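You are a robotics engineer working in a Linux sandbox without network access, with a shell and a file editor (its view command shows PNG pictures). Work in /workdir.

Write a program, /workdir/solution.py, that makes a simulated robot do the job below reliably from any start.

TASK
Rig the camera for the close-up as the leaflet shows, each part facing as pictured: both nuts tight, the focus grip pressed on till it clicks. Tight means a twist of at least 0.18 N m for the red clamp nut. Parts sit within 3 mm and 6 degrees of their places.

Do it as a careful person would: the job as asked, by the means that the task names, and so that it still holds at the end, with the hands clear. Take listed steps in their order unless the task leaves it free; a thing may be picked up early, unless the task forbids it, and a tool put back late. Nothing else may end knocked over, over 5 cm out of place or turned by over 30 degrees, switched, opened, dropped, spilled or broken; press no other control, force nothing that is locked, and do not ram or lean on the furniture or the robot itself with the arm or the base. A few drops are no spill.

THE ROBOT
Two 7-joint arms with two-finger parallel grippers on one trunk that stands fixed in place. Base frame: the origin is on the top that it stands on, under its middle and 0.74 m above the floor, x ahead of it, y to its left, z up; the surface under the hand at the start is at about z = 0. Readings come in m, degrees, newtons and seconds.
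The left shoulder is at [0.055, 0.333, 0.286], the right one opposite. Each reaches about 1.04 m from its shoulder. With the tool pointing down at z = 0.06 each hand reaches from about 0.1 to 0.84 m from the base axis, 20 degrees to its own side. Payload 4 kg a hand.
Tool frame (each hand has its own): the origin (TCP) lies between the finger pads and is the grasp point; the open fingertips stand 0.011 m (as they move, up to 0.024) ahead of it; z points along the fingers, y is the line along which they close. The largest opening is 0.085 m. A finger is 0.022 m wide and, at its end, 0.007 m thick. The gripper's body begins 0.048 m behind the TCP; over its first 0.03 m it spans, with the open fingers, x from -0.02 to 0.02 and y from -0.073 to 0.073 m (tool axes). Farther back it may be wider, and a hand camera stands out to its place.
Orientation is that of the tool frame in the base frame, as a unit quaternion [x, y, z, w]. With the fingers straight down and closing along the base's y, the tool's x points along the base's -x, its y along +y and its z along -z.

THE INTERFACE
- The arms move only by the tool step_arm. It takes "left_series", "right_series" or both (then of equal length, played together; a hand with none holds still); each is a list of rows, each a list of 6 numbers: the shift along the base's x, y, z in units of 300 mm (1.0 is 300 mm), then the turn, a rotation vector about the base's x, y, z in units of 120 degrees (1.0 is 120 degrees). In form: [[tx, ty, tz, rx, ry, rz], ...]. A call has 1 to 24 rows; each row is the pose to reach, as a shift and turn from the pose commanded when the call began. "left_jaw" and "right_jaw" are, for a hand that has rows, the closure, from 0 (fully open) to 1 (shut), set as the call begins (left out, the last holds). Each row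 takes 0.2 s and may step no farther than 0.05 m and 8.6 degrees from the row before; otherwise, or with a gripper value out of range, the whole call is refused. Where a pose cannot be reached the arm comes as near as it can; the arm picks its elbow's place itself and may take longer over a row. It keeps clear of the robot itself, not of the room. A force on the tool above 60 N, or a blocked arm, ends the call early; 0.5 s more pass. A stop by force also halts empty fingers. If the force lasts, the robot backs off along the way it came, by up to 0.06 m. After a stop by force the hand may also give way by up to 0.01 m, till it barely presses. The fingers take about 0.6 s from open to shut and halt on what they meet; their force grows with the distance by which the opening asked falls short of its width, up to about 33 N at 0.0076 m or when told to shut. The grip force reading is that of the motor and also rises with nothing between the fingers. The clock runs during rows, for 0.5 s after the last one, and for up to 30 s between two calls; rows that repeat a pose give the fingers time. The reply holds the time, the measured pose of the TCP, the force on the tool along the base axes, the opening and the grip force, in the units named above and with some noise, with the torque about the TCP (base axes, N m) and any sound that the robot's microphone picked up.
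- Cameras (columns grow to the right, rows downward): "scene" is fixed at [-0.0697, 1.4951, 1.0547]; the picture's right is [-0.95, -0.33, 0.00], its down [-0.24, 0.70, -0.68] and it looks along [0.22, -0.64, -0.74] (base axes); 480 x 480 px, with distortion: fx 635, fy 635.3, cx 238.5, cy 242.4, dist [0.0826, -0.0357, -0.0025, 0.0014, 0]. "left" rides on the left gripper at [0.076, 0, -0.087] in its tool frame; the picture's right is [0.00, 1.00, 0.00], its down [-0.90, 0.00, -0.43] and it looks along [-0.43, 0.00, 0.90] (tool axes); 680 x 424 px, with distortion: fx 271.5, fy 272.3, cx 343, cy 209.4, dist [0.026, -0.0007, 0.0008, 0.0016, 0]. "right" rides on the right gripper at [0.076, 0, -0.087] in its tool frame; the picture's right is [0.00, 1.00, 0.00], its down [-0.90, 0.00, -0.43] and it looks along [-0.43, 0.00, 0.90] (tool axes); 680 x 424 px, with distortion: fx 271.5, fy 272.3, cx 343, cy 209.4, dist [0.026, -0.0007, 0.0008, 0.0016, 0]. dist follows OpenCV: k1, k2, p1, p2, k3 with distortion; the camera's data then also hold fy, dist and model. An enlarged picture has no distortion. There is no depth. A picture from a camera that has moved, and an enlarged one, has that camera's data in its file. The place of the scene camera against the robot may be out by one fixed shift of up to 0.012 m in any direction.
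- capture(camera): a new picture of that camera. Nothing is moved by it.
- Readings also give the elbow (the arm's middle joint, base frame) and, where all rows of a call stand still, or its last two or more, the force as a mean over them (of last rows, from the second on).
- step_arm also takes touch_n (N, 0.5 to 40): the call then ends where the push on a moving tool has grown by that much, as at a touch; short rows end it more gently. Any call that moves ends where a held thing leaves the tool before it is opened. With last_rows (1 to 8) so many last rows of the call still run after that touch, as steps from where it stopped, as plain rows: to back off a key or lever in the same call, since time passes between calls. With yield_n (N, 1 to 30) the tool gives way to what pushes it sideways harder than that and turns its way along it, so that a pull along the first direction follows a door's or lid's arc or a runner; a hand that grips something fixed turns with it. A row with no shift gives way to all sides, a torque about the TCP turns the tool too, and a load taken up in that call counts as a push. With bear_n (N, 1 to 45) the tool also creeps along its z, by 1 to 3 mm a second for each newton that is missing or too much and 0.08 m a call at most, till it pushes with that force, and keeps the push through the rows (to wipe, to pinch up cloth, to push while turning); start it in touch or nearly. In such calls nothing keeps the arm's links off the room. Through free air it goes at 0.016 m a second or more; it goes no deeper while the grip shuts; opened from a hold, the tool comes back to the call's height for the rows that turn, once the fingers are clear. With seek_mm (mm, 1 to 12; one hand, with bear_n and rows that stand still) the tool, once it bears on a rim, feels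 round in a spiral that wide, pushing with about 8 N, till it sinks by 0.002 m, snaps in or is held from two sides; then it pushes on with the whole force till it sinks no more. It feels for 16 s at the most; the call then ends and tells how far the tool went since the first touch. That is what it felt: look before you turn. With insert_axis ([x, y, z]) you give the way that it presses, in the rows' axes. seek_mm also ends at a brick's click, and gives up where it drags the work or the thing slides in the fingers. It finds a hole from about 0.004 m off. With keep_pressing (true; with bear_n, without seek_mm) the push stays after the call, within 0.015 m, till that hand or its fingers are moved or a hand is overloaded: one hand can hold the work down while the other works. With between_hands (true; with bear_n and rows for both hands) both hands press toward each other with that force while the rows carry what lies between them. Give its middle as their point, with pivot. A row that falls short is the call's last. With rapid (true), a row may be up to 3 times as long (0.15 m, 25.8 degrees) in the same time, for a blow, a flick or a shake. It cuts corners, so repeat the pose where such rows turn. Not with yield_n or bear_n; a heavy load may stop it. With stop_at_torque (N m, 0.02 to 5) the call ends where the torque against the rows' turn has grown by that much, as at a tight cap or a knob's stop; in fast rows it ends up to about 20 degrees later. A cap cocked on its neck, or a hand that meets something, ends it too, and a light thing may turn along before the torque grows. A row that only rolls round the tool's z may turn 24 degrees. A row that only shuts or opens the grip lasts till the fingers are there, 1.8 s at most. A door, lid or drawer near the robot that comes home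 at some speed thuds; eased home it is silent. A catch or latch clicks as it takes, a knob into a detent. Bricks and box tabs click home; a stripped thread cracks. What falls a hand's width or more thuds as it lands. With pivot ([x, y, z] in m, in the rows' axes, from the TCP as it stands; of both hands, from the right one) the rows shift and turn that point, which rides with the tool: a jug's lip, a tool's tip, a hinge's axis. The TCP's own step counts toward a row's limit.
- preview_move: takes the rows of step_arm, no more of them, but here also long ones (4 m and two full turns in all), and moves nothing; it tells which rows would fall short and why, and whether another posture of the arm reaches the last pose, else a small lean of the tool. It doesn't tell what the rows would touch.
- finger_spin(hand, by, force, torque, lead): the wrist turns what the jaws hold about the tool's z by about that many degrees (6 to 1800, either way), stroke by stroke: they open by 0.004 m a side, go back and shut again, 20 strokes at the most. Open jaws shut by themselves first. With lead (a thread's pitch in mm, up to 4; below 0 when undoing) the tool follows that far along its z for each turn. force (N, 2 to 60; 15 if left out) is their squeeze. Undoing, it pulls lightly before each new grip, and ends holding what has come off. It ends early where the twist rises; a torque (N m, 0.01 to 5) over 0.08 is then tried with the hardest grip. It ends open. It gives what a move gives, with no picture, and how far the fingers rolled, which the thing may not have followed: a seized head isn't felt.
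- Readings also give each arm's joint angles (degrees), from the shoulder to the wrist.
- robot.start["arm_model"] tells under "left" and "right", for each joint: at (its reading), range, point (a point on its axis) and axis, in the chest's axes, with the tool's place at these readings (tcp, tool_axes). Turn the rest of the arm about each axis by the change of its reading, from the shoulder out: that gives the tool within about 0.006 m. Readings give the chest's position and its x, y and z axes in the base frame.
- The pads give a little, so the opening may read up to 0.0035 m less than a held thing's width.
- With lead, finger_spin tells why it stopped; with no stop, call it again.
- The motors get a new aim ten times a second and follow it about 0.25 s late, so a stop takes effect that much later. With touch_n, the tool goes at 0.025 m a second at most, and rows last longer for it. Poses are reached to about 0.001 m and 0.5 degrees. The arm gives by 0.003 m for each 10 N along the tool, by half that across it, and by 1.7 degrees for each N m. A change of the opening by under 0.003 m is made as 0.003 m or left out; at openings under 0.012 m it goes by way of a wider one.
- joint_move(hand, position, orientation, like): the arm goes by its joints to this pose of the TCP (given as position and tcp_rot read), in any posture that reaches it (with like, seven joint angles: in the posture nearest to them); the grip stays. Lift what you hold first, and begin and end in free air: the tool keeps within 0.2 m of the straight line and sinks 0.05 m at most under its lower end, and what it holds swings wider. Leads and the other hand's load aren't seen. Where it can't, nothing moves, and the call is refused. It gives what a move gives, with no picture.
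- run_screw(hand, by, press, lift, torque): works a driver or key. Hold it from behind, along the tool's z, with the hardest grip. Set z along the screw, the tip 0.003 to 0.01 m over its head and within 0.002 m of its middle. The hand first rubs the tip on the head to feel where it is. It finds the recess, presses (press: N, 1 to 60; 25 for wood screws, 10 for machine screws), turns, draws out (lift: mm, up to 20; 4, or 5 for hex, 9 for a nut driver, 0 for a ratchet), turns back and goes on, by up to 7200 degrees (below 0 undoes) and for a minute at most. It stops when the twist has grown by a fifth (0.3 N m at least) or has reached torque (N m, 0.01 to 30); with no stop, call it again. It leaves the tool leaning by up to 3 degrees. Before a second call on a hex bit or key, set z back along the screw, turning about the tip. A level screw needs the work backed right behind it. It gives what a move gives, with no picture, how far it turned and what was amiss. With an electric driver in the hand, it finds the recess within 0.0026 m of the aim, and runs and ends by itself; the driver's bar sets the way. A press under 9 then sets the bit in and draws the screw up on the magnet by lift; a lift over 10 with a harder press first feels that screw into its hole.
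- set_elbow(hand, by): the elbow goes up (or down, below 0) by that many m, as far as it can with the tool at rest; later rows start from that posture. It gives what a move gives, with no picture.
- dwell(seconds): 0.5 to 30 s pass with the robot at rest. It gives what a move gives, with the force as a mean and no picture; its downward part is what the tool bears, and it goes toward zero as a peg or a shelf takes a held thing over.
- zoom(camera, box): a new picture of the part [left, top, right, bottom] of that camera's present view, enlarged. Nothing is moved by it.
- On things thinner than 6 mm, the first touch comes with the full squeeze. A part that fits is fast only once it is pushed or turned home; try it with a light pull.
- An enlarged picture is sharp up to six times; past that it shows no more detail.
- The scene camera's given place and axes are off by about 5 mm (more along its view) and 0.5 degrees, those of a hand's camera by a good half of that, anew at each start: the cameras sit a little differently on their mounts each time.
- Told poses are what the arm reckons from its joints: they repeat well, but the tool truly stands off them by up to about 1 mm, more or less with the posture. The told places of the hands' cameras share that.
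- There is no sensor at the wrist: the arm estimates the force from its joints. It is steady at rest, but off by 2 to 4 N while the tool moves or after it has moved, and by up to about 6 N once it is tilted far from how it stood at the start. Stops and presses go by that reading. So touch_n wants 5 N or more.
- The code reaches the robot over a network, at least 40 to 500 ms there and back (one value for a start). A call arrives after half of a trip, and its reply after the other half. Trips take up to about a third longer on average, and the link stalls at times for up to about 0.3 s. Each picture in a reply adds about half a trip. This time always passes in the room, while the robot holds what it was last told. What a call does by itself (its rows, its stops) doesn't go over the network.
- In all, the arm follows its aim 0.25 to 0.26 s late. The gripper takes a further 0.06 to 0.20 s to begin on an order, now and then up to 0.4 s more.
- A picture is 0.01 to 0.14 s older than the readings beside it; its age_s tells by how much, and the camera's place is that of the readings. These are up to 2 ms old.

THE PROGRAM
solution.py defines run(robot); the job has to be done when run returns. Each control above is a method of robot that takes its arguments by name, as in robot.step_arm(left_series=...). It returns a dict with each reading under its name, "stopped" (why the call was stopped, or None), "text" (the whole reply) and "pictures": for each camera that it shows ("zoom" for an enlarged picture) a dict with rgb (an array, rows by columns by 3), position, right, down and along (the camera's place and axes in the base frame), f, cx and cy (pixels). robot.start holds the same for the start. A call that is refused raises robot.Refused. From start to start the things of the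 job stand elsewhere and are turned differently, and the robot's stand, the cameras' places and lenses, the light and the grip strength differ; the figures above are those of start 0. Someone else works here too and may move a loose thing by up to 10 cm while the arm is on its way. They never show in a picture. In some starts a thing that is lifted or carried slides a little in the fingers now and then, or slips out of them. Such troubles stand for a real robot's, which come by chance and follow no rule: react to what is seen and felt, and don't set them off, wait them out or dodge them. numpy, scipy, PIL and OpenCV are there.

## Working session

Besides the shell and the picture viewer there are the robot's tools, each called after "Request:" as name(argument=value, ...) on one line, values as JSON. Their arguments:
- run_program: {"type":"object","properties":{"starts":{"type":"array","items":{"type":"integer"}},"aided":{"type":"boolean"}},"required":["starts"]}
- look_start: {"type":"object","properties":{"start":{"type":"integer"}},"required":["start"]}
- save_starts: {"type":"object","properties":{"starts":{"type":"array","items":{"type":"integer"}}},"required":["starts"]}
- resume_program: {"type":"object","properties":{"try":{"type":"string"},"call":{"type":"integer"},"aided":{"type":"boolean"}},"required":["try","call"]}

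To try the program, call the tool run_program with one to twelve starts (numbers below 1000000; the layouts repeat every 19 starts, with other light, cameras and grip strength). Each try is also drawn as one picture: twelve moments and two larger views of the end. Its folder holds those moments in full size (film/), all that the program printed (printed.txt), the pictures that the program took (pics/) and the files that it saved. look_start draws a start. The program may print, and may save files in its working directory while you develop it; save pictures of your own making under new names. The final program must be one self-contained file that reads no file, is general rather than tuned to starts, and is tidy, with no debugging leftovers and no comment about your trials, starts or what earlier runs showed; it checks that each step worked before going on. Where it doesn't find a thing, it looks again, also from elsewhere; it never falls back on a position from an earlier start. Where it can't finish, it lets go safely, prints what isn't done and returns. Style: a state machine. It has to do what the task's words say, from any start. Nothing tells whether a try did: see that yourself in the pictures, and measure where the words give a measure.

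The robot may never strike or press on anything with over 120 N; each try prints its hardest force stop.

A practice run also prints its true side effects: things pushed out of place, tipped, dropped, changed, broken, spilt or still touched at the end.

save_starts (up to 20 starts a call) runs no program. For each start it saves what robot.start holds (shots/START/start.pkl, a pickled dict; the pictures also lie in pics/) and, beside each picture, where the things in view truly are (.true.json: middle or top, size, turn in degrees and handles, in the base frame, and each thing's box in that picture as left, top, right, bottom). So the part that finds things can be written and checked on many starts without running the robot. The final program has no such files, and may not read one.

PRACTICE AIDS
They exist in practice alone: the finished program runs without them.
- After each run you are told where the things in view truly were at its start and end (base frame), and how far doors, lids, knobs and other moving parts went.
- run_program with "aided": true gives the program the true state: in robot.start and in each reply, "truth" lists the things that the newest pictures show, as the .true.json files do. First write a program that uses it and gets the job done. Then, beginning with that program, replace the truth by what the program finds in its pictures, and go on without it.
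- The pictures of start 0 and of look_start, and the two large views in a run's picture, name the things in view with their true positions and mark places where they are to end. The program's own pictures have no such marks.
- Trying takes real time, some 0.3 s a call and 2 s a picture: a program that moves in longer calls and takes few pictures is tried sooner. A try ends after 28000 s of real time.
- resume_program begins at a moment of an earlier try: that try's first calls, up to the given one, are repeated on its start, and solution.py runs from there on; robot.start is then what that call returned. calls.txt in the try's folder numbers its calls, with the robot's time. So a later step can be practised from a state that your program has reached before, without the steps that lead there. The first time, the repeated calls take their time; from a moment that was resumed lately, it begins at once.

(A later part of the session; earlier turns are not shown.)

Request:
run_program(starts=[131,112,150,169,188,143,144,145,146,147,148,149], aided=true)

```text
start 131: the program ran to its end; ended at 224 s after 92 calls; force stops 0; side effects: none; picture: runs/034_start131/film.png
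truly, at the start (base frame, m): camera sled middle [0.352, 0.06, 0.032], turned -90.0 degrees; carbon rod middle [0.453, 0.06, 0.013], turned -90.0 degrees; rod clamp middle [0.243, 0.152, 0.006], turned -8.0 degrees; carbon rod middle [0.498, 0.06, 0.013], turned -90.0 degrees; rod clamp middle [0.186, 0.051, 0.006], turned 175.0 degrees; film camera middle [0.158, 0.267, 0.041], turned 82.0 degrees; macro lens middle [0.172, 0.403, 0.025], turned -18.0 degrees; filter hood middle [0.456, 0.266, 0.039], turned -91.0 degrees; orange lens filter middle [0.485, -0.14, 0.047], turned -90.0 degrees; green lens filter middle [0.485, -0.18, 0.047], turned -90.0 degrees; memory cartridge middle [0.485, -0.26, 0.022], turned -90.0 degrees; camera battery middle [0.42, 0.399, 0.025], turned 100.0 degrees; accessory bar middle [0.249, -0.112, 0.013], turned 176.0 degrees; little monitor middle [0.399, -0.241, 0.026], turned -159.0 degrees; camera microphone middle [0.311, -0.282, 0.021], turned 45.0 degrees; camera floodlight middle [0.593, -0.247, 0.023], turned 158.0 degrees
truly, at the end (base frame, m): camera sled middle [0.352, 0.06, 0.032], turned -90.0 degrees; carbon rod middle [0.453, 0.06, 0.013], turned -90.0 degrees; rod clamp middle [0.243, 0.152, 0.006], turned -8.0 degrees; carbon rod middle [0.498, 0.06, 0.013], turned -90.0 degrees; rod clamp middle [0.186, 0.051, 0.006], turned 175.0 degrees; film camera middle [0.37, 0.105, 0.081], turned -90.0 degrees; macro lens middle [0.37, 0.043, 0.077], turned -90.0 degrees; filter hood middle [0.456, 0.266, 0.039], turned -91.0 degrees; orange lens filter middle [0.485, -0.14, 0.047], turned -90.0 degrees; green lens filter middle [0.485, -0.18, 0.047], turned -90.0 degrees; memory cartridge middle [0.485, -0.26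, 0.022], turned -90.0 degrees; camera battery middle [0.42, 0.399, 0.025], turned 100.0 degrees; accessory bar middle [0.249, -0.112, 0.013], turned 176.0 degrees; little monitor middle [0.399, -0.241, 0.026], turned -159.0 degrees; camera microphone middle [0.311, -0.282, 0.021], turned 45.0 degrees; camera floodlight middle [0.593, -0.247, 0.023], turned 158.0 degrees
c90 sNone the camera is rigged
END 223.6 {'calls': 92, 'looks': 35} cpu 59 MB 254

start 112: the program ran to its end; ended at 290 s after 124 calls; force stops 0; side effects: none; picture: runs/034_start112/film.png
truly, at the start (base frame, m): camera sled middle [0.352, 0.06, 0.032], turned -90.0 degrees; carbon rod middle [0.453, 0.06, 0.013], turned -90.0 degrees; rod clamp middle [0.243, 0.152, 0.006], turned -8.0 degrees; carbon rod middle [0.498, 0.06, 0.013], turned -90.0 degrees; rod clamp middle [0.186, 0.051, 0.006], turned 175.0 degrees; film camera middle [0.158, 0.267, 0.041], turned 82.0 degrees; macro lens middle [0.172, 0.403, 0.025], turned -18.0 degrees; filter hood middle [0.456, 0.266, 0.039], turned -91.0 degrees; orange lens filter middle [0.485, -0.14, 0.047], turned -90.0 degrees; green lens filter middle [0.485, -0.18, 0.047], turned -90.0 degrees; memory cartridge middle [0.485, -0.26, 0.022], turned -90.0 degrees; camera battery middle [0.42, 0.399, 0.025], turned 100.0 degrees; accessory bar middle [0.249, -0.112, 0.013], turned 176.0 degrees; little monitor middle [0.399, -0.241, 0.026], turned -159.0 degrees; camera microphone middle [0.311, -0.282, 0.021], turned 45.0 degrees; camera floodlight middle [0.593, -0.247, 0.023], turned 158.0 degrees
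truly, at the end (base frame, m): camera sled middle [0.352, 0.06, 0.032], turned -90.0 degrees; carbon rod middle [0.453, 0.06, 0.013], turned -90.0 degrees; rod clamp middle [0.243, 0.152, 0.006], turned -8.0 degrees; carbon rod middle [0.498, 0.06, 0.013], turned -90.0 degrees; rod clamp middle [0.186, 0.051, 0.006], turned 175.0 degrees; film camera middle [0.37, 0.105, 0.081], turned -90.0 degrees; macro lens middle [0.371, 0.043, 0.077], turned -89.0 degrees; filter hood middle [0.456, 0.266, 0.039], turned -91.0 degrees; orange lens filter middle [0.485, -0.14, 0.047], turned -90.0 degrees; green lens filter middle [0.485, -0.18, 0.047], turned -90.0 degrees; memory cartridge middle [0.485, -0.26, 0.022], turned -90.0 degrees; camera battery middle [0.42, 0.399, 0.025], turned 100.0 degrees; accessory bar middle [0.249, -0.112, 0.013], turned 176.0 degrees; little monitor middle [0.399, -0.241, 0.026], turned -159.0 degrees; camera microphone middle [0.311, -0.282, 0.021], turned 45.0 degrees; camera floodlight middle [0.593, -0.247, 0.023], turned 158.0 degrees
c66 s8 inspect: the lens is not where it was
c122 sNone the camera is rigged
END 290.1 {'calls': 124, 'looks': 45} cpu 77 MB 253

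start 150: the program ran to its end; ended at 218 s after 92 calls; force stops 0; side effects: none; picture: runs/034_start150/film.png
truly, at the start (base frame, m): camera sled middle [0.352, 0.06, 0.032], turned -90.0 degrees; carbon rod middle [0.453, 0.06, 0.013], turned -90.0 degrees; rod clamp middle [0.243, 0.152, 0.006], turned -8.0 degrees; carbon rod middle [0.498, 0.06, 0.013], turned -90.0 degrees; rod clamp middle [0.186, 0.051, 0.006], turned 175.0 degrees; film camera middle [0.158, 0.267, 0.041], turned 82.0 degrees; macro lens middle [0.172, 0.403, 0.025], turned -18.0 degrees; filter hood middle [0.456, 0.266, 0.039], turned -91.0 degrees; orange lens filter middle [0.485, -0.14, 0.047], turned -90.0 degrees; green lens filter middle [0.485, -0.18, 0.047], turned -90.0 degrees; memory cartridge middle [0.485, -0.26, 0.022], turned -90.0 degrees; camera battery middle [0.42, 0.399, 0.025], turned 100.0 degrees; accessory bar middle [0.249, -0.112, 0.013], turned 176.0 degrees; little monitor middle [0.399, -0.241, 0.026], turned -159.0 degrees; camera microphone middle [0.311, -0.282, 0.021], turned 45.0 degrees; camera floodlight middle [0.593, -0.247, 0.023], turned 158.0 degrees
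truly, at the end (base frame, m): camera sled middle [0.352, 0.06, 0.032], turned -90.0 degrees; carbon rod middle [0.453, 0.06, 0.013], turned -90.0 degrees; rod clamp middle [0.243, 0.152, 0.006], turned -8.0 degrees; carbon rod middle [0.498, 0.06, 0.013], turned -90.0 degrees; rod clamp middle [0.186, 0.051, 0.006], turned 175.0 degrees; film camera middle [0.37, 0.105, 0.081], turned -90.0 degrees; macro lens middle [0.371, 0.043, 0.077], turned -90.0 degrees; filter hood middle [0.456, 0.266, 0.039], turned -91.0 degrees; orange lens filter middle [0.485, -0.14, 0.047], turned -90.0 degrees; green lens filter middle [0.485, -0.18, 0.047], turned -90.0 degrees; memory cartridge middle [0.485, -0.26, 0.022], turned -90.0 degrees; camera battery middle [0.42, 0.399, 0.025], turned 100.0 degrees; accessory bar middle [0.249, -0.112, 0.013], turned 176.0 degrees; little monitor middle [0.399, -0.241, 0.026], turned -159.0 degrees; camera microphone middle [0.311, -0.282, 0.021], turned 45.0 degrees; camera floodlight middle [0.593, -0.247, 0.023], turned 158.0 degrees
c90 sNone the camera is rigged
END 217.6 {'calls': 92, 'looks': 35} cpu 58 MB 254

start 169: the program ran to its end; ended at 197 s after 92 calls; force stops 0; side effects: none; picture: runs/034_start169/film.png
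truly, at the start (base frame, m): camera sled middle [0.352, 0.06, 0.032], turned -90.0 degrees; carbon rod middle [0.453, 0.06, 0.013], turned -90.0 degrees; rod clamp middle [0.243, 0.152, 0.006], turned -8.0 degrees; carbon rod middle [0.498, 0.06, 0.013], turned -90.0 degrees; rod clamp middle [0.186, 0.051, 0.006], turned 175.0 degrees; film camera middle [0.158, 0.267, 0.041], turned 82.0 degrees; macro lens middle [0.172, 0.403, 0.025], turned -18.0 degrees; filter hood middle [0.456, 0.266, 0.039], turned -91.0 degrees; orange lens filter middle [0.485, -0.14, 0.047], turned -90.0 degrees; green lens filter middle [0.485, -0.18, 0.047], turned -90.0 degrees; memory cartridge middle [0.485, -0.26, 0.022], turned -90.0 degrees; camera battery middle [0.42, 0.399, 0.025], turned 100.0 degrees; accessory bar middle [0.249, -0.112, 0.013], turned 176.0 degrees; little monitor middle [0.399, -0.241, 0.026], turned -159.0 degrees; camera microphone middle [0.311, -0.282, 0.021], turned 45.0 degrees; camera floodlight middle [0.593, -0.247, 0.023], turned 158.0 degrees
truly, at the end (base frame, m): camera sled middle [0.352, 0.06, 0.032], turned -90.0 degrees; carbon rod middle [0.453, 0.06, 0.013], turned -90.0 degrees; rod clamp middle [0.243, 0.152, 0.006], turned -8.0 degrees; carbon rod middle [0.498, 0.06, 0.013], turned -90.0 degrees; rod clamp middle [0.186, 0.051, 0.006], turned 175.0 degrees; film camera middle [0.37, 0.105, 0.081], turned -90.0 degrees; macro lens middle [0.371, 0.043, 0.077], turned -90.0 degrees; filter hood middle [0.456, 0.266, 0.039], turned -91.0 degrees; orange lens filter middle [0.485, -0.14, 0.047], turned -90.0 degrees; green lens filter middle [0.485, -0.18, 0.047], turned -90.0 degrees; memory cartridge middle [0.485, -0.26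, 0.022], turned -90.0 degrees; camera battery middle [0.42, 0.399, 0.025], turned 100.0 degrees; accessory bar middle [0.249, -0.112, 0.013], turned 176.0 degrees; little monitor middle [0.399, -0.241, 0.026], turned -159.0 degrees; camera microphone middle [0.311, -0.282, 0.021], turned 45.0 degrees; camera floodlight middle [0.593, -0.247, 0.023], turned 158.0 degrees
c90 sNone the camera is rigged
END 197.0 {'calls': 92, 'looks': 35} cpu 57 MB 254

start 188: the program ran to its end; ended at 363 s after 155 calls; force stops 0; side effects: none; picture: runs/034_start188/film.png
truly, at the start (base frame, m): camera sled middle [0.352, 0.06, 0.032], turned -90.0 degrees; carbon rod middle [0.453, 0.06, 0.013], turned -90.0 degrees; rod clamp middle [0.243, 0.152, 0.006], turned -8.0 degrees; carbon rod middle [0.498, 0.06, 0.013], turned -90.0 degrees; rod clamp middle [0.186, 0.051, 0.006], turned 175.0 degrees; film camera middle [0.158, 0.267, 0.041], turned 82.0 degrees; macro lens middle [0.172, 0.403, 0.025], turned -18.0 degrees; filter hood middle [0.456, 0.266, 0.039], turned -91.0 degrees; orange lens filter middle [0.485, -0.14, 0.047], turned -90.0 degrees; green lens filter middle [0.485, -0.18, 0.047], turned -90.0 degrees; memory cartridge middle [0.485, -0.26, 0.022], turned -90.0 degrees; camera battery middle [0.42, 0.399, 0.025], turned 100.0 degrees; accessory bar middle [0.249, -0.112, 0.013], turned 176.0 degrees; little monitor middle [0.399, -0.241, 0.026], turned -159.0 degrees; camera microphone middle [0.311, -0.282, 0.021], turned 45.0 degrees; camera floodlight middle [0.593, -0.247, 0.023], turned 158.0 degrees
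truly, at the end (base frame, m): camera sled middle [0.352, 0.06, 0.032], turned -90.0 degrees; carbon rod middle [0.453, 0.06, 0.013], turned -90.0 degrees; rod clamp middle [0.243, 0.152, 0.006], turned -8.0 degrees; carbon rod middle [0.498, 0.06, 0.013], turned -90.0 degrees; rod clamp middle [0.186, 0.051, 0.006], turned 175.0 degrees; film camera middle [0.37, 0.105, 0.081], turned -90.0 degrees; macro lens middle [0.371, 0.043, 0.077], turned -90.0 degrees; filter hood middle [0.456, 0.266, 0.039], turned -91.0 degrees; orange lens filter middle [0.485, -0.14, 0.047], turned -90.0 degrees; green lens filter middle [0.485, -0.18, 0.047], turned -90.0 degrees; memory cartridge middle [0.485, -0.26, 0.022], turned -90.0 degrees; camera battery middle [0.42, 0.399, 0.025], turned 100.0 degrees; accessory bar middle [0.249, -0.112, 0.013], turned 176.0 degrees; little monitor middle [0.399, -0.241, 0.026], turned -159.0 degrees; camera microphone middle [0.311, -0.282, 0.021], turned 45.0 degrees; camera floodlight middle [0.593, -0.247, 0.023], turned 158.0 degrees
c85 s8 align: the lens has turned in the hand
c153 sNone the camera is rigged
END 362.7 {'calls': 155, 'looks': 54} cpu 102 MB 253

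start 143: the program ran to its end; ended at 425 s after 147 calls; force stops 0; side effects: none; picture: runs/034_start143/film.png
truly, at the start (base frame, m): camera sled middle [0.352, 0.16, 0.032], turned -90.0 degrees; carbon rod middle [0.453, 0.16, 0.013], turned -90.0 degrees; rod clamp middle [0.15, 0.18, 0.006], turned 119.0 degrees; carbon rod middle [0.498, 0.16, 0.013], turned -90.0 degrees; rod clamp middle [0.155, -0.111, 0.006], turned -153.0 degrees; film camera middle [0.21, 0.434, 0.041], turned -90.0 degrees; macro lens middle [0.314, 0.425, 0.029], turned -75.0 degrees; filter hood middle [0.449, 0.436, 0.039], turned -108.0 degrees; orange lens filter middle [0.485, -0.04, 0.047], turned -90.0 degrees; green lens filter middle [0.485, -0.08, 0.047], turned -90.0 degrees; memory cartridge middle [0.485, -0.16, 0.022], turned -90.0 degrees; camera battery middle [0.546, 0.504, 0.025], turned -49.0 degrees; accessory bar middle [0.347, -0.042, 0.013], turned -93.0 degrees; little monitor middle [0.367, -0.214, 0.026], turned -142.0 degrees; camera microphone middle [0.247, -0.202, 0.021], turned 159.0 degrees; camera floodlight middle [0.371, -0.114, 0.023], turned -1.0 degrees
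truly, at the end (base frame, m): camera sled middle [0.352, 0.16, 0.032], turned -90.0 degrees; carbon rod middle [0.453, 0.16, 0.013], turned -90.0 degrees; rod clamp middle [0.15, 0.18, 0.006], turned 119.0 degrees; carbon rod middle [0.498, 0.16, 0.013], turned -90.0 degrees; rod clamp middle [0.155, -0.111, 0.006], turned -153.0 degrees; film camera middle [0.37, 0.205, 0.081], turned -90.0 degrees; macro lens middle [0.371, 0.143, 0.077], turned -90.0 degrees; filter hood middle [0.449, 0.436, 0.039], turned -108.0 degrees; orange lens filter middle [0.485, -0.04, 0.047], turned -90.0 degrees; green lens filter middle [0.485, -0.08, 0.047], turned -90.0 degrees; memory cartridge middle [0.485, -0.16, 0.022], turned -90.0 degrees; camera battery middle [0.546, 0.504, 0.025], turned -49.0 degrees; accessory bar middle [0.347, -0.042, 0.013], turned -93.0 degrees; little monitor middle [0.367, -0.214, 0.026], turned -142.0 degrees; camera microphone middle [0.247, -0.202, 0.021], turned 159.0 degrees; camera floodlight middle [0.371, -0.114, 0.023], turned -1.0 degrees
c51 s7 carry: the left arm stopped: stopped in row 1 (left hand): the held thing left the tool; the commanded pose is
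c74 s7 grasp: the left arm stopped: stopped in row 5 (left hand): the held thing left the tool; the commanded pose is
c146 sNone the camera is rigged
END 425.1 {'calls': 147, 'looks': 55} cpu 313 MB 259

start 144: the program ran to its end; ended at 224 s after 97 calls; force stops 0; side effects: none; picture: runs/034_start144/film.png
truly, at the start (base frame, m): camera sled middle [0.316, 0.247, 0.032], turned -97.0 degrees; carbon rod middle [0.453, 0.26, 0.013], turned -90.0 degrees; rod clamp middle [0.296, 0.594, 0.006], turned 142.0 degrees; carbon rod middle [0.498, 0.26, 0.013], turned -90.0 degrees; rod clamp middle [0.322, -0.089, 0.006], turned -96.0 degrees; film camera middle [0.166, 0.553, 0.041], turned 85.0 degrees; macro lens middle [0.163, 0.431, 0.025], turned -132.0 degrees; filter hood middle [0.457, 0.501, 0.039], turned 106.0 degrees; orange lens filter middle [0.485, 0.06, 0.047], turned -90.0 degrees; green lens filter middle [0.485, 0.02, 0.047], turned -90.0 degrees; memory cartridge middle [0.485, -0.06, 0.022], turned -90.0 degrees; camera battery middle [0.384, 0.584, 0.025], turned 57.0 degrees; accessory bar middle [0.335, 0.046, 0.013], turned -93.0 degrees; little monitor middle [0.171, 0.007, 0.026], turned 162.0 degrees; camera microphone middle [0.148, 0.229, 0.021], turned -129.0 degrees; camera floodlight middle [0.636, -0.063, 0.023], turned 158.0 degrees
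truly, at the end (base frame, m): camera sled middle [0.316, 0.247, 0.032], turned -97.0 degrees; carbon rod middle [0.453, 0.26, 0.013], turned -90.0 degrees; rod clamp middle [0.296, 0.594, 0.006], turned 142.0 degrees; carbon rod middle [0.498, 0.26, 0.013], turned -90.0 degrees; rod clamp middle [0.322, -0.089, 0.006], turned -96.0 degrees; film camera middle [0.339, 0.289, 0.081], turned -97.0 degrees; macro lens middle [0.331, 0.227, 0.077], turned -97.0 degrees; filter hood middle [0.457, 0.501, 0.039], turned 106.0 degrees; orange lens filter middle [0.485, 0.06, 0.047], turned -90.0 degrees; green lens filter middle [0.485, 0.02, 0.047], turned -90.0 degrees; memory cartridge middle [0.485, -0.06, 0.022], turned -90.0 degrees; camera battery middle [0.384, 0.584, 0.025], turned 57.0 degrees; accessory bar middle [0.335, 0.046, 0.013], turned -93.0 degrees; little monitor middle [0.171, 0.007, 0.026], turned 162.0 degrees; camera microphone middle [0.148, 0.229, 0.021], turned -129.0 degrees; camera floodlight middle [0.636, -0.063, 0.023], turned 158.0 degrees
c96 sNone the camera is rigged
END 224.3 {'calls': 97, 'looks': 35} cpu 60 MB 254

start 145: the program ran to its end; ended at 523 s after 210 calls; force stops 0; side effects: none; picture: runs/034_start145/film.png
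truly, at the start (base frame, m): camera sled middle [0.352, 0.16, 0.032], turned -90.0 degrees; carbon rod middle [0.453, 0.16, 0.013], turned -90.0 degrees; rod clamp middle [0.196, 0.32, 0.006], turned 8.0 degrees; carbon rod middle [0.498, 0.16, 0.013], turned -90.0 degrees; rod clamp middle [0.109, 0.057, 0.006], turned -100.0 degrees; film camera middle [0.092, 0.19, 0.041], turned 85.0 degrees; macro lens middle [0.119, 0.503, 0.025], turned -160.0 degrees; filter hood middle [0.478, 0.427, 0.039], turned -75.0 degrees; orange lens filter middle [0.485, -0.04, 0.047], turned -90.0 degrees; green lens filter middle [0.485, -0.08, 0.047], turned -90.0 degrees; memory cartridge middle [0.485, -0.16, 0.022], turned -90.0 degrees; camera battery middle [0.548, 0.512, 0.025], turned 82.0 degrees; accessory bar middle [0.327, -0.075, 0.013], turned -105.0 degrees; little monitor middle [0.084, -0.072, 0.026], turned -167.0 degrees; camera microphone middle [0.344, -0.169, 0.021], turned -175.0 degrees; camera floodlight middle [0.561, -0.172, 0.023], turned 167.0 degrees
truly, at the end (base frame, m): camera sled middle [0.352, 0.16, 0.032], turned -90.0 degrees; carbon rod middle [0.453, 0.16, 0.013], turned -90.0 degrees; rod clamp middle [0.196, 0.32, 0.006], turned 8.0 degrees; carbon rod middle [0.498, 0.16, 0.013], turned -90.0 degrees; rod clamp middle [0.109, 0.057, 0.006], turned -100.0 degrees; film camera middle [0.37, 0.204, 0.081], turned -90.0 degrees; macro lens middle [0.371, 0.142, 0.077], turned -90.0 degrees; filter hood middle [0.478, 0.427, 0.039], turned -75.0 degrees; orange lens filter middle [0.485, -0.04, 0.047], turned -90.0 degrees; green lens filter middle [0.485, -0.08, 0.047], turned -90.0 degrees; memory cartridge middle [0.485, -0.16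, 0.022], turned -90.0 degrees; camera battery middle [0.371, 0.229, 0.107], turned 90.0 degrees; accessory bar middle [0.327, -0.075, 0.013], turned -105.0 degrees; little monitor middle [0.084, -0.072, 0.026], turned -167.0 degrees; camera microphone middle [0.344, -0.169, 0.021], turned -175.0 degrees; camera floodlight middle [0.561, -0.172, 0.023], turned 167.0 degrees
c97 s8 grasp: the left arm stopped: stopped in row 5 (left hand): the held thing left the tool; the commanded pose is
c147 s10 align: TEST turn of the battery
c174 s10 inspect: the battery is not where it was
c209 sNone the camera is rigged
END 523.0 {'calls': 210, 'looks': 75} cpu 126 MB 260

start 146: the program ran to its end; ended at 313 s after 128 calls; force stops 0; side effects: none; picture: runs/034_start146/film.png
truly, at the start (base frame, m): camera sled middle [0.352, 0.06, 0.032], turned -90.0 degrees; carbon rod middle [0.453, 0.06, 0.013], turned -90.0 degrees; rod clamp middle [0.085, 0.24, 0.006], turned -91.0 degrees; carbon rod middle [0.498, 0.06, 0.013], turned -90.0 degrees; rod clamp middle [0.153, -0.122, 0.006], turned -86.0 degrees; film camera middle [0.229, 0.371, 0.041], turned 179.0 degrees; macro lens middle [0.347, 0.296, 0.029], turned -96.0 degrees; filter hood middle [0.447, 0.31, 0.039], turned -122.0 degrees; orange lens filter middle [0.485, -0.14, 0.047], turned -90.0 degrees; green lens filter middle [0.485, -0.18, 0.047], turned -90.0 degrees; memory cartridge middle [0.485, -0.26, 0.022], turned -90.0 degrees; camera battery middle [0.551, 0.397, 0.025], turned 164.0 degrees; accessory bar middle [0.316, -0.131, 0.013], turned -87.0 degrees; little monitor middle [0.14, -0.208, 0.026], turned 1.0 degrees; camera microphone middle [0.351, -0.292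, 0.021], turned -72.0 degrees; camera floodlight middle [0.372, -0.204, 0.023], turned -57.0 degrees
truly, at the end (base frame, m): camera sled middle [0.352, 0.06, 0.032], turned -90.0 degrees; carbon rod middle [0.453, 0.06, 0.013], turned -90.0 degrees; rod clamp middle [0.085, 0.24, 0.006], turned -91.0 degrees; carbon rod middle [0.498, 0.06, 0.013], turned -90.0 degrees; rod clamp middle [0.153, -0.122, 0.006], turned -86.0 degrees; film camera middle [0.229, 0.371, 0.041], turned 179.0 degrees; macro lens middle [0.347, 0.296, 0.029], turned -96.0 degrees; filter hood middle [0.37, -0.02, 0.077], turned 90.0 degrees; orange lens filter middle [0.371, -0.008, 0.093], turned -90.0 degrees; green lens filter middle [0.485, -0.18, 0.047], turned -90.0 degrees; memory cartridge middle [0.485, -0.26, 0.022], turned -90.0 degrees; camera battery middle [0.551, 0.397, 0.025], turned 164.0 degrees; accessory bar middle [0.316, -0.131, 0.013], turned -87.0 degrees; little monitor middle [0.14, -0.208, 0.026], turned 1.0 degrees; camera microphone middle [0.351, -0.292, 0.021], turned -72.0 degrees; camera floodlight middle [0.372, -0.204, 0.023], turned -57.0 degrees
c76 s12 align: TEST turn of the orange
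c126 sNone the camera is rigged
END 313.4 {'calls': 128, 'looks': 46} cpu 111 MB 255

start 147: the program ran to its end; ended at 375 s after 155 calls; force stops 0; side effects: none; picture: runs/034_start147/film.png
truly, at the start (base frame, m): camera sled middle [0.352, 0.16, 0.032], turned -90.0 degrees; carbon rod middle [0.453, 0.16, 0.013], turned -90.0 degrees; rod clamp middle [0.178, 0.129, 0.006], turned -15.0 degrees; carbon rod middle [0.498, 0.16, 0.013], turned -90.0 degrees; rod clamp middle [0.152, 0.021, 0.006], turned 116.0 degrees; film camera middle [0.114, 0.459, 0.041], turned -75.0 degrees; macro lens middle [0.222, 0.486, 0.025], turned 24.0 degrees; filter hood middle [0.451, 0.459, 0.039], turned 29.0 degrees; orange lens filter middle [0.485, -0.04, 0.047], turned -90.0 degrees; green lens filter middle [0.485, -0.08, 0.047], turned -90.0 degrees; memory cartridge middle [0.485, -0.16, 0.022], turned -90.0 degrees; camera battery middle [0.34, 0.492, 0.025], turned -164.0 degrees; accessory bar middle [0.309, -0.055, 0.013], turned 86.0 degrees; little monitor middle [0.053, -0.126, 0.026], turned 73.0 degrees; camera microphone middle [0.394, -0.114, 0.021], turned -17.0 degrees; camera floodlight middle [0.343, -0.205, 0.023], turned -160.0 degrees
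truly, at the end (base frame, m): camera sled middle [0.352, 0.16, 0.032], turned -90.0 degrees; carbon rod middle [0.453, 0.16, 0.013], turned -90.0 degrees; rod clamp middle [0.178, 0.129, 0.006], turned -15.0 degrees; carbon rod middle [0.498, 0.16, 0.013], turned -90.0 degrees; rod clamp middle [0.152, 0.021, 0.006], turned 116.0 degrees; film camera middle [0.37, 0.204, 0.081], turned -90.0 degrees; macro lens middle [0.222, 0.486, 0.025], turned 24.0 degrees; filter hood middle [0.451, 0.459, 0.039], turned 29.0 degrees; orange lens filter middle [0.485, -0.04, 0.047], turned -90.0 degrees; green lens filter middle [0.485, -0.08, 0.047], turned -90.0 degrees; memory cartridge middle [0.485, -0.16, 0.022], turned -90.0 degrees; camera battery middle [0.34, 0.492, 0.025], turned -164.0 degrees; accessory bar middle [0.371, 0.189, 0.125], turned 90.0 degrees; little monitor middle [0.053, -0.126, 0.026], turned 73.0 degrees; camera microphone middle [0.394, -0.114, 0.021], turned -17.0 degrees; camera floodlight middle [0.343, -0.205, 0.023], turned -160.0 degrees
c55 s7 align: TEST turn of the camera
c57 s7 put_away: there is no place to lay the camera
c103 s14 align: TEST turn of the bar
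c154 sNone the camera is rigged
END 375.3 {'calls': 155, 'looks': 55} cpu 173 MB 258

start 148: the program ran to its end; ended at 338 s after 148 calls; force stops 0; side effects: none; picture: runs/034_start148/film.png
truly, at the start (base frame, m): camera sled middle [0.322, 0.34, 0.032], turned 88.0 degrees; carbon rod middle [0.441, 0.364, 0.013], turned -92.0 degrees; rod clamp middle [0.303, 0.544, 0.006], turned 86.0 degrees; carbon rod middle [0.486, 0.363, 0.013], turned -92.0 degrees; rod clamp middle [0.17, 0.183, 0.006], turned -134.0 degrees; film camera middle [0.232, 0.681, 0.041], turned 108.0 degrees; macro lens middle [0.325, 0.702, 0.025], turned 165.0 degrees; filter hood middle [0.483, 0.641, 0.039], turned 12.0 degrees; orange lens filter middle [0.485, 0.16, 0.047], turned -90.0 degrees; green lens filter middle [0.485, 0.12, 0.047], turned -90.0 degrees; memory cartridge middle [0.485, 0.04, 0.022], turned -90.0 degrees; camera battery middle [0.11, 0.572, 0.025], turned 126.0 degrees; accessory bar middle [0.342, 0.148, 0.013], turned -90.0 degrees; little monitor middle [0.158, -0.012, 0.026], turned -161.0 degrees; camera microphone middle [0.243, 0.036, 0.021], turned -14.0 degrees; camera floodlight middle [0.347, 0.087, 0.023], turned -109.0 degrees
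truly, at the end (base frame, m): camera sled middle [0.322, 0.34, 0.032], turned 88.0 degrees; carbon rod middle [0.441, 0.364, 0.013], turned -92.0 degrees; rod clamp middle [0.303, 0.544, 0.006], turned 86.0 degrees; carbon rod middle [0.486, 0.363, 0.013], turned -92.0 degrees; rod clamp middle [0.17, 0.183, 0.006], turned -134.0 degrees; film camera middle [0.302, 0.295, 0.081], turned 88.0 degrees; macro lens middle [0.306, 0.357, 0.077], turned 88.0 degrees; filter hood middle [0.483, 0.641, 0.039], turned 12.0 degrees; orange lens filter middle [0.485, 0.159, 0.047], turned -90.0 degrees; green lens filter middle [0.485, 0.119, 0.047], turned -90.0 degrees; memory cartridge middle [0.303, 0.289, 0.114], turned -93.0 degrees; camera battery middle [0.11, 0.572, 0.025], turned 126.0 degrees; accessory bar middle [0.342, 0.148, 0.013], turned -90.0 degrees; little monitor middle [0.158, -0.012, 0.026], turned -161.0 degrees; camera microphone middle [0.243, 0.036, 0.021], turned -14.0 degrees; camera floodlight middle [0.347, 0.087, 0.023], turned -109.0 degrees
c98 s9 align: TEST turn of the cartridge
c147 sNone the camera is rigged
END 337.9 {'calls': 148, 'looks': 54} cpu 81 MB 255

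start 149: the program ran to its end; ended at 468 s after 184 calls; force stops 0; side effects: none; picture: runs/034_start149/film.png
truly, at the start (base frame, m): camera sled middle [0.352, 0.26, 0.032], turned -90.0 degrees; carbon rod middle [0.453, 0.26, 0.013], turned -90.0 degrees; rod clamp middle [0.213, 0.35, 0.006], turned 98.0 degrees; carbon rod middle [0.498, 0.26, 0.013], turned -90.0 degrees; rod clamp middle [0.4, -0.055, 0.006], turned 164.0 degrees; film camera middle [0.101, 0.511, 0.041], turned -89.0 degrees; macro lens middle [0.362, 0.592, 0.025], turned 67.0 degrees; filter hood middle [0.579, 0.528, 0.039], turned -128.0 degrees; orange lens filter middle [0.485, 0.06, 0.047], turned -90.0 degrees; green lens filter middle [0.485, 0.02, 0.047], turned -90.0 degrees; memory cartridge middle [0.485, -0.06, 0.022], turned -90.0 degrees; camera battery middle [0.467, 0.59, 0.025], turned 73.0 degrees; accessory bar middle [0.348, 0.066, 0.013], turned -94.0 degrees; little monitor middle [0.198, 0.028, 0.026], turned 153.0 degrees; camera microphone middle [0.274, -0.044, 0.021], turned -152.0 degrees; camera floodlight middle [0.287, -0.125, 0.023], turned -173.0 degrees
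truly, at the end (base frame, m): camera sled middle [0.352, 0.26, 0.032], turned -90.0 degrees; carbon rod middle [0.401, 0.261, 0.03], turned -90.0 degrees; rod clamp middle [0.213, 0.35, 0.006], turned 98.0 degrees; carbon rod middle [0.499, 0.26, 0.013], turned -90.0 degrees; rod clamp middle [0.37, 0.395, 0.042], turned -90.0 degrees; film camera middle [0.101, 0.511, 0.041], turned -89.0 degrees; macro lens middle [0.366, 0.591, 0.024], turned 67.0 degrees; filter hood middle [0.579, 0.528, 0.039], turned -128.0 degrees; orange lens filter middle [0.485, 0.06, 0.047], turned -90.0 degrees; green lens filter middle [0.485, 0.02, 0.047], turned -90.0 degrees; memory cartridge middle [0.485, -0.06, 0.022], turned -90.0 degrees; camera battery middle [0.467, 0.59, 0.025], turned 73.0 degrees; accessory bar middle [0.348, 0.066, 0.013], turned -94.0 degrees; little monitor middle [0.198, 0.028, 0.026], turned 153.0 degrees; camera microphone middle [0.274, -0.044, 0.021], turned -152.0 degrees; camera floodlight middle [0.287, -0.125, 0.023], turned -173.0 degrees
c52 s0 align: TEST turn of the rod
c105 s2 grasp: the left arm stopped: stopped in row 4 (left hand): the held thing left the tool; the commanded pose is
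c136 s2 align: TEST turn of the clamp
c183 sNone the camera is rigged
END 467.8 {'calls': 184, 'looks': 68} cpu 146 MB 254
```

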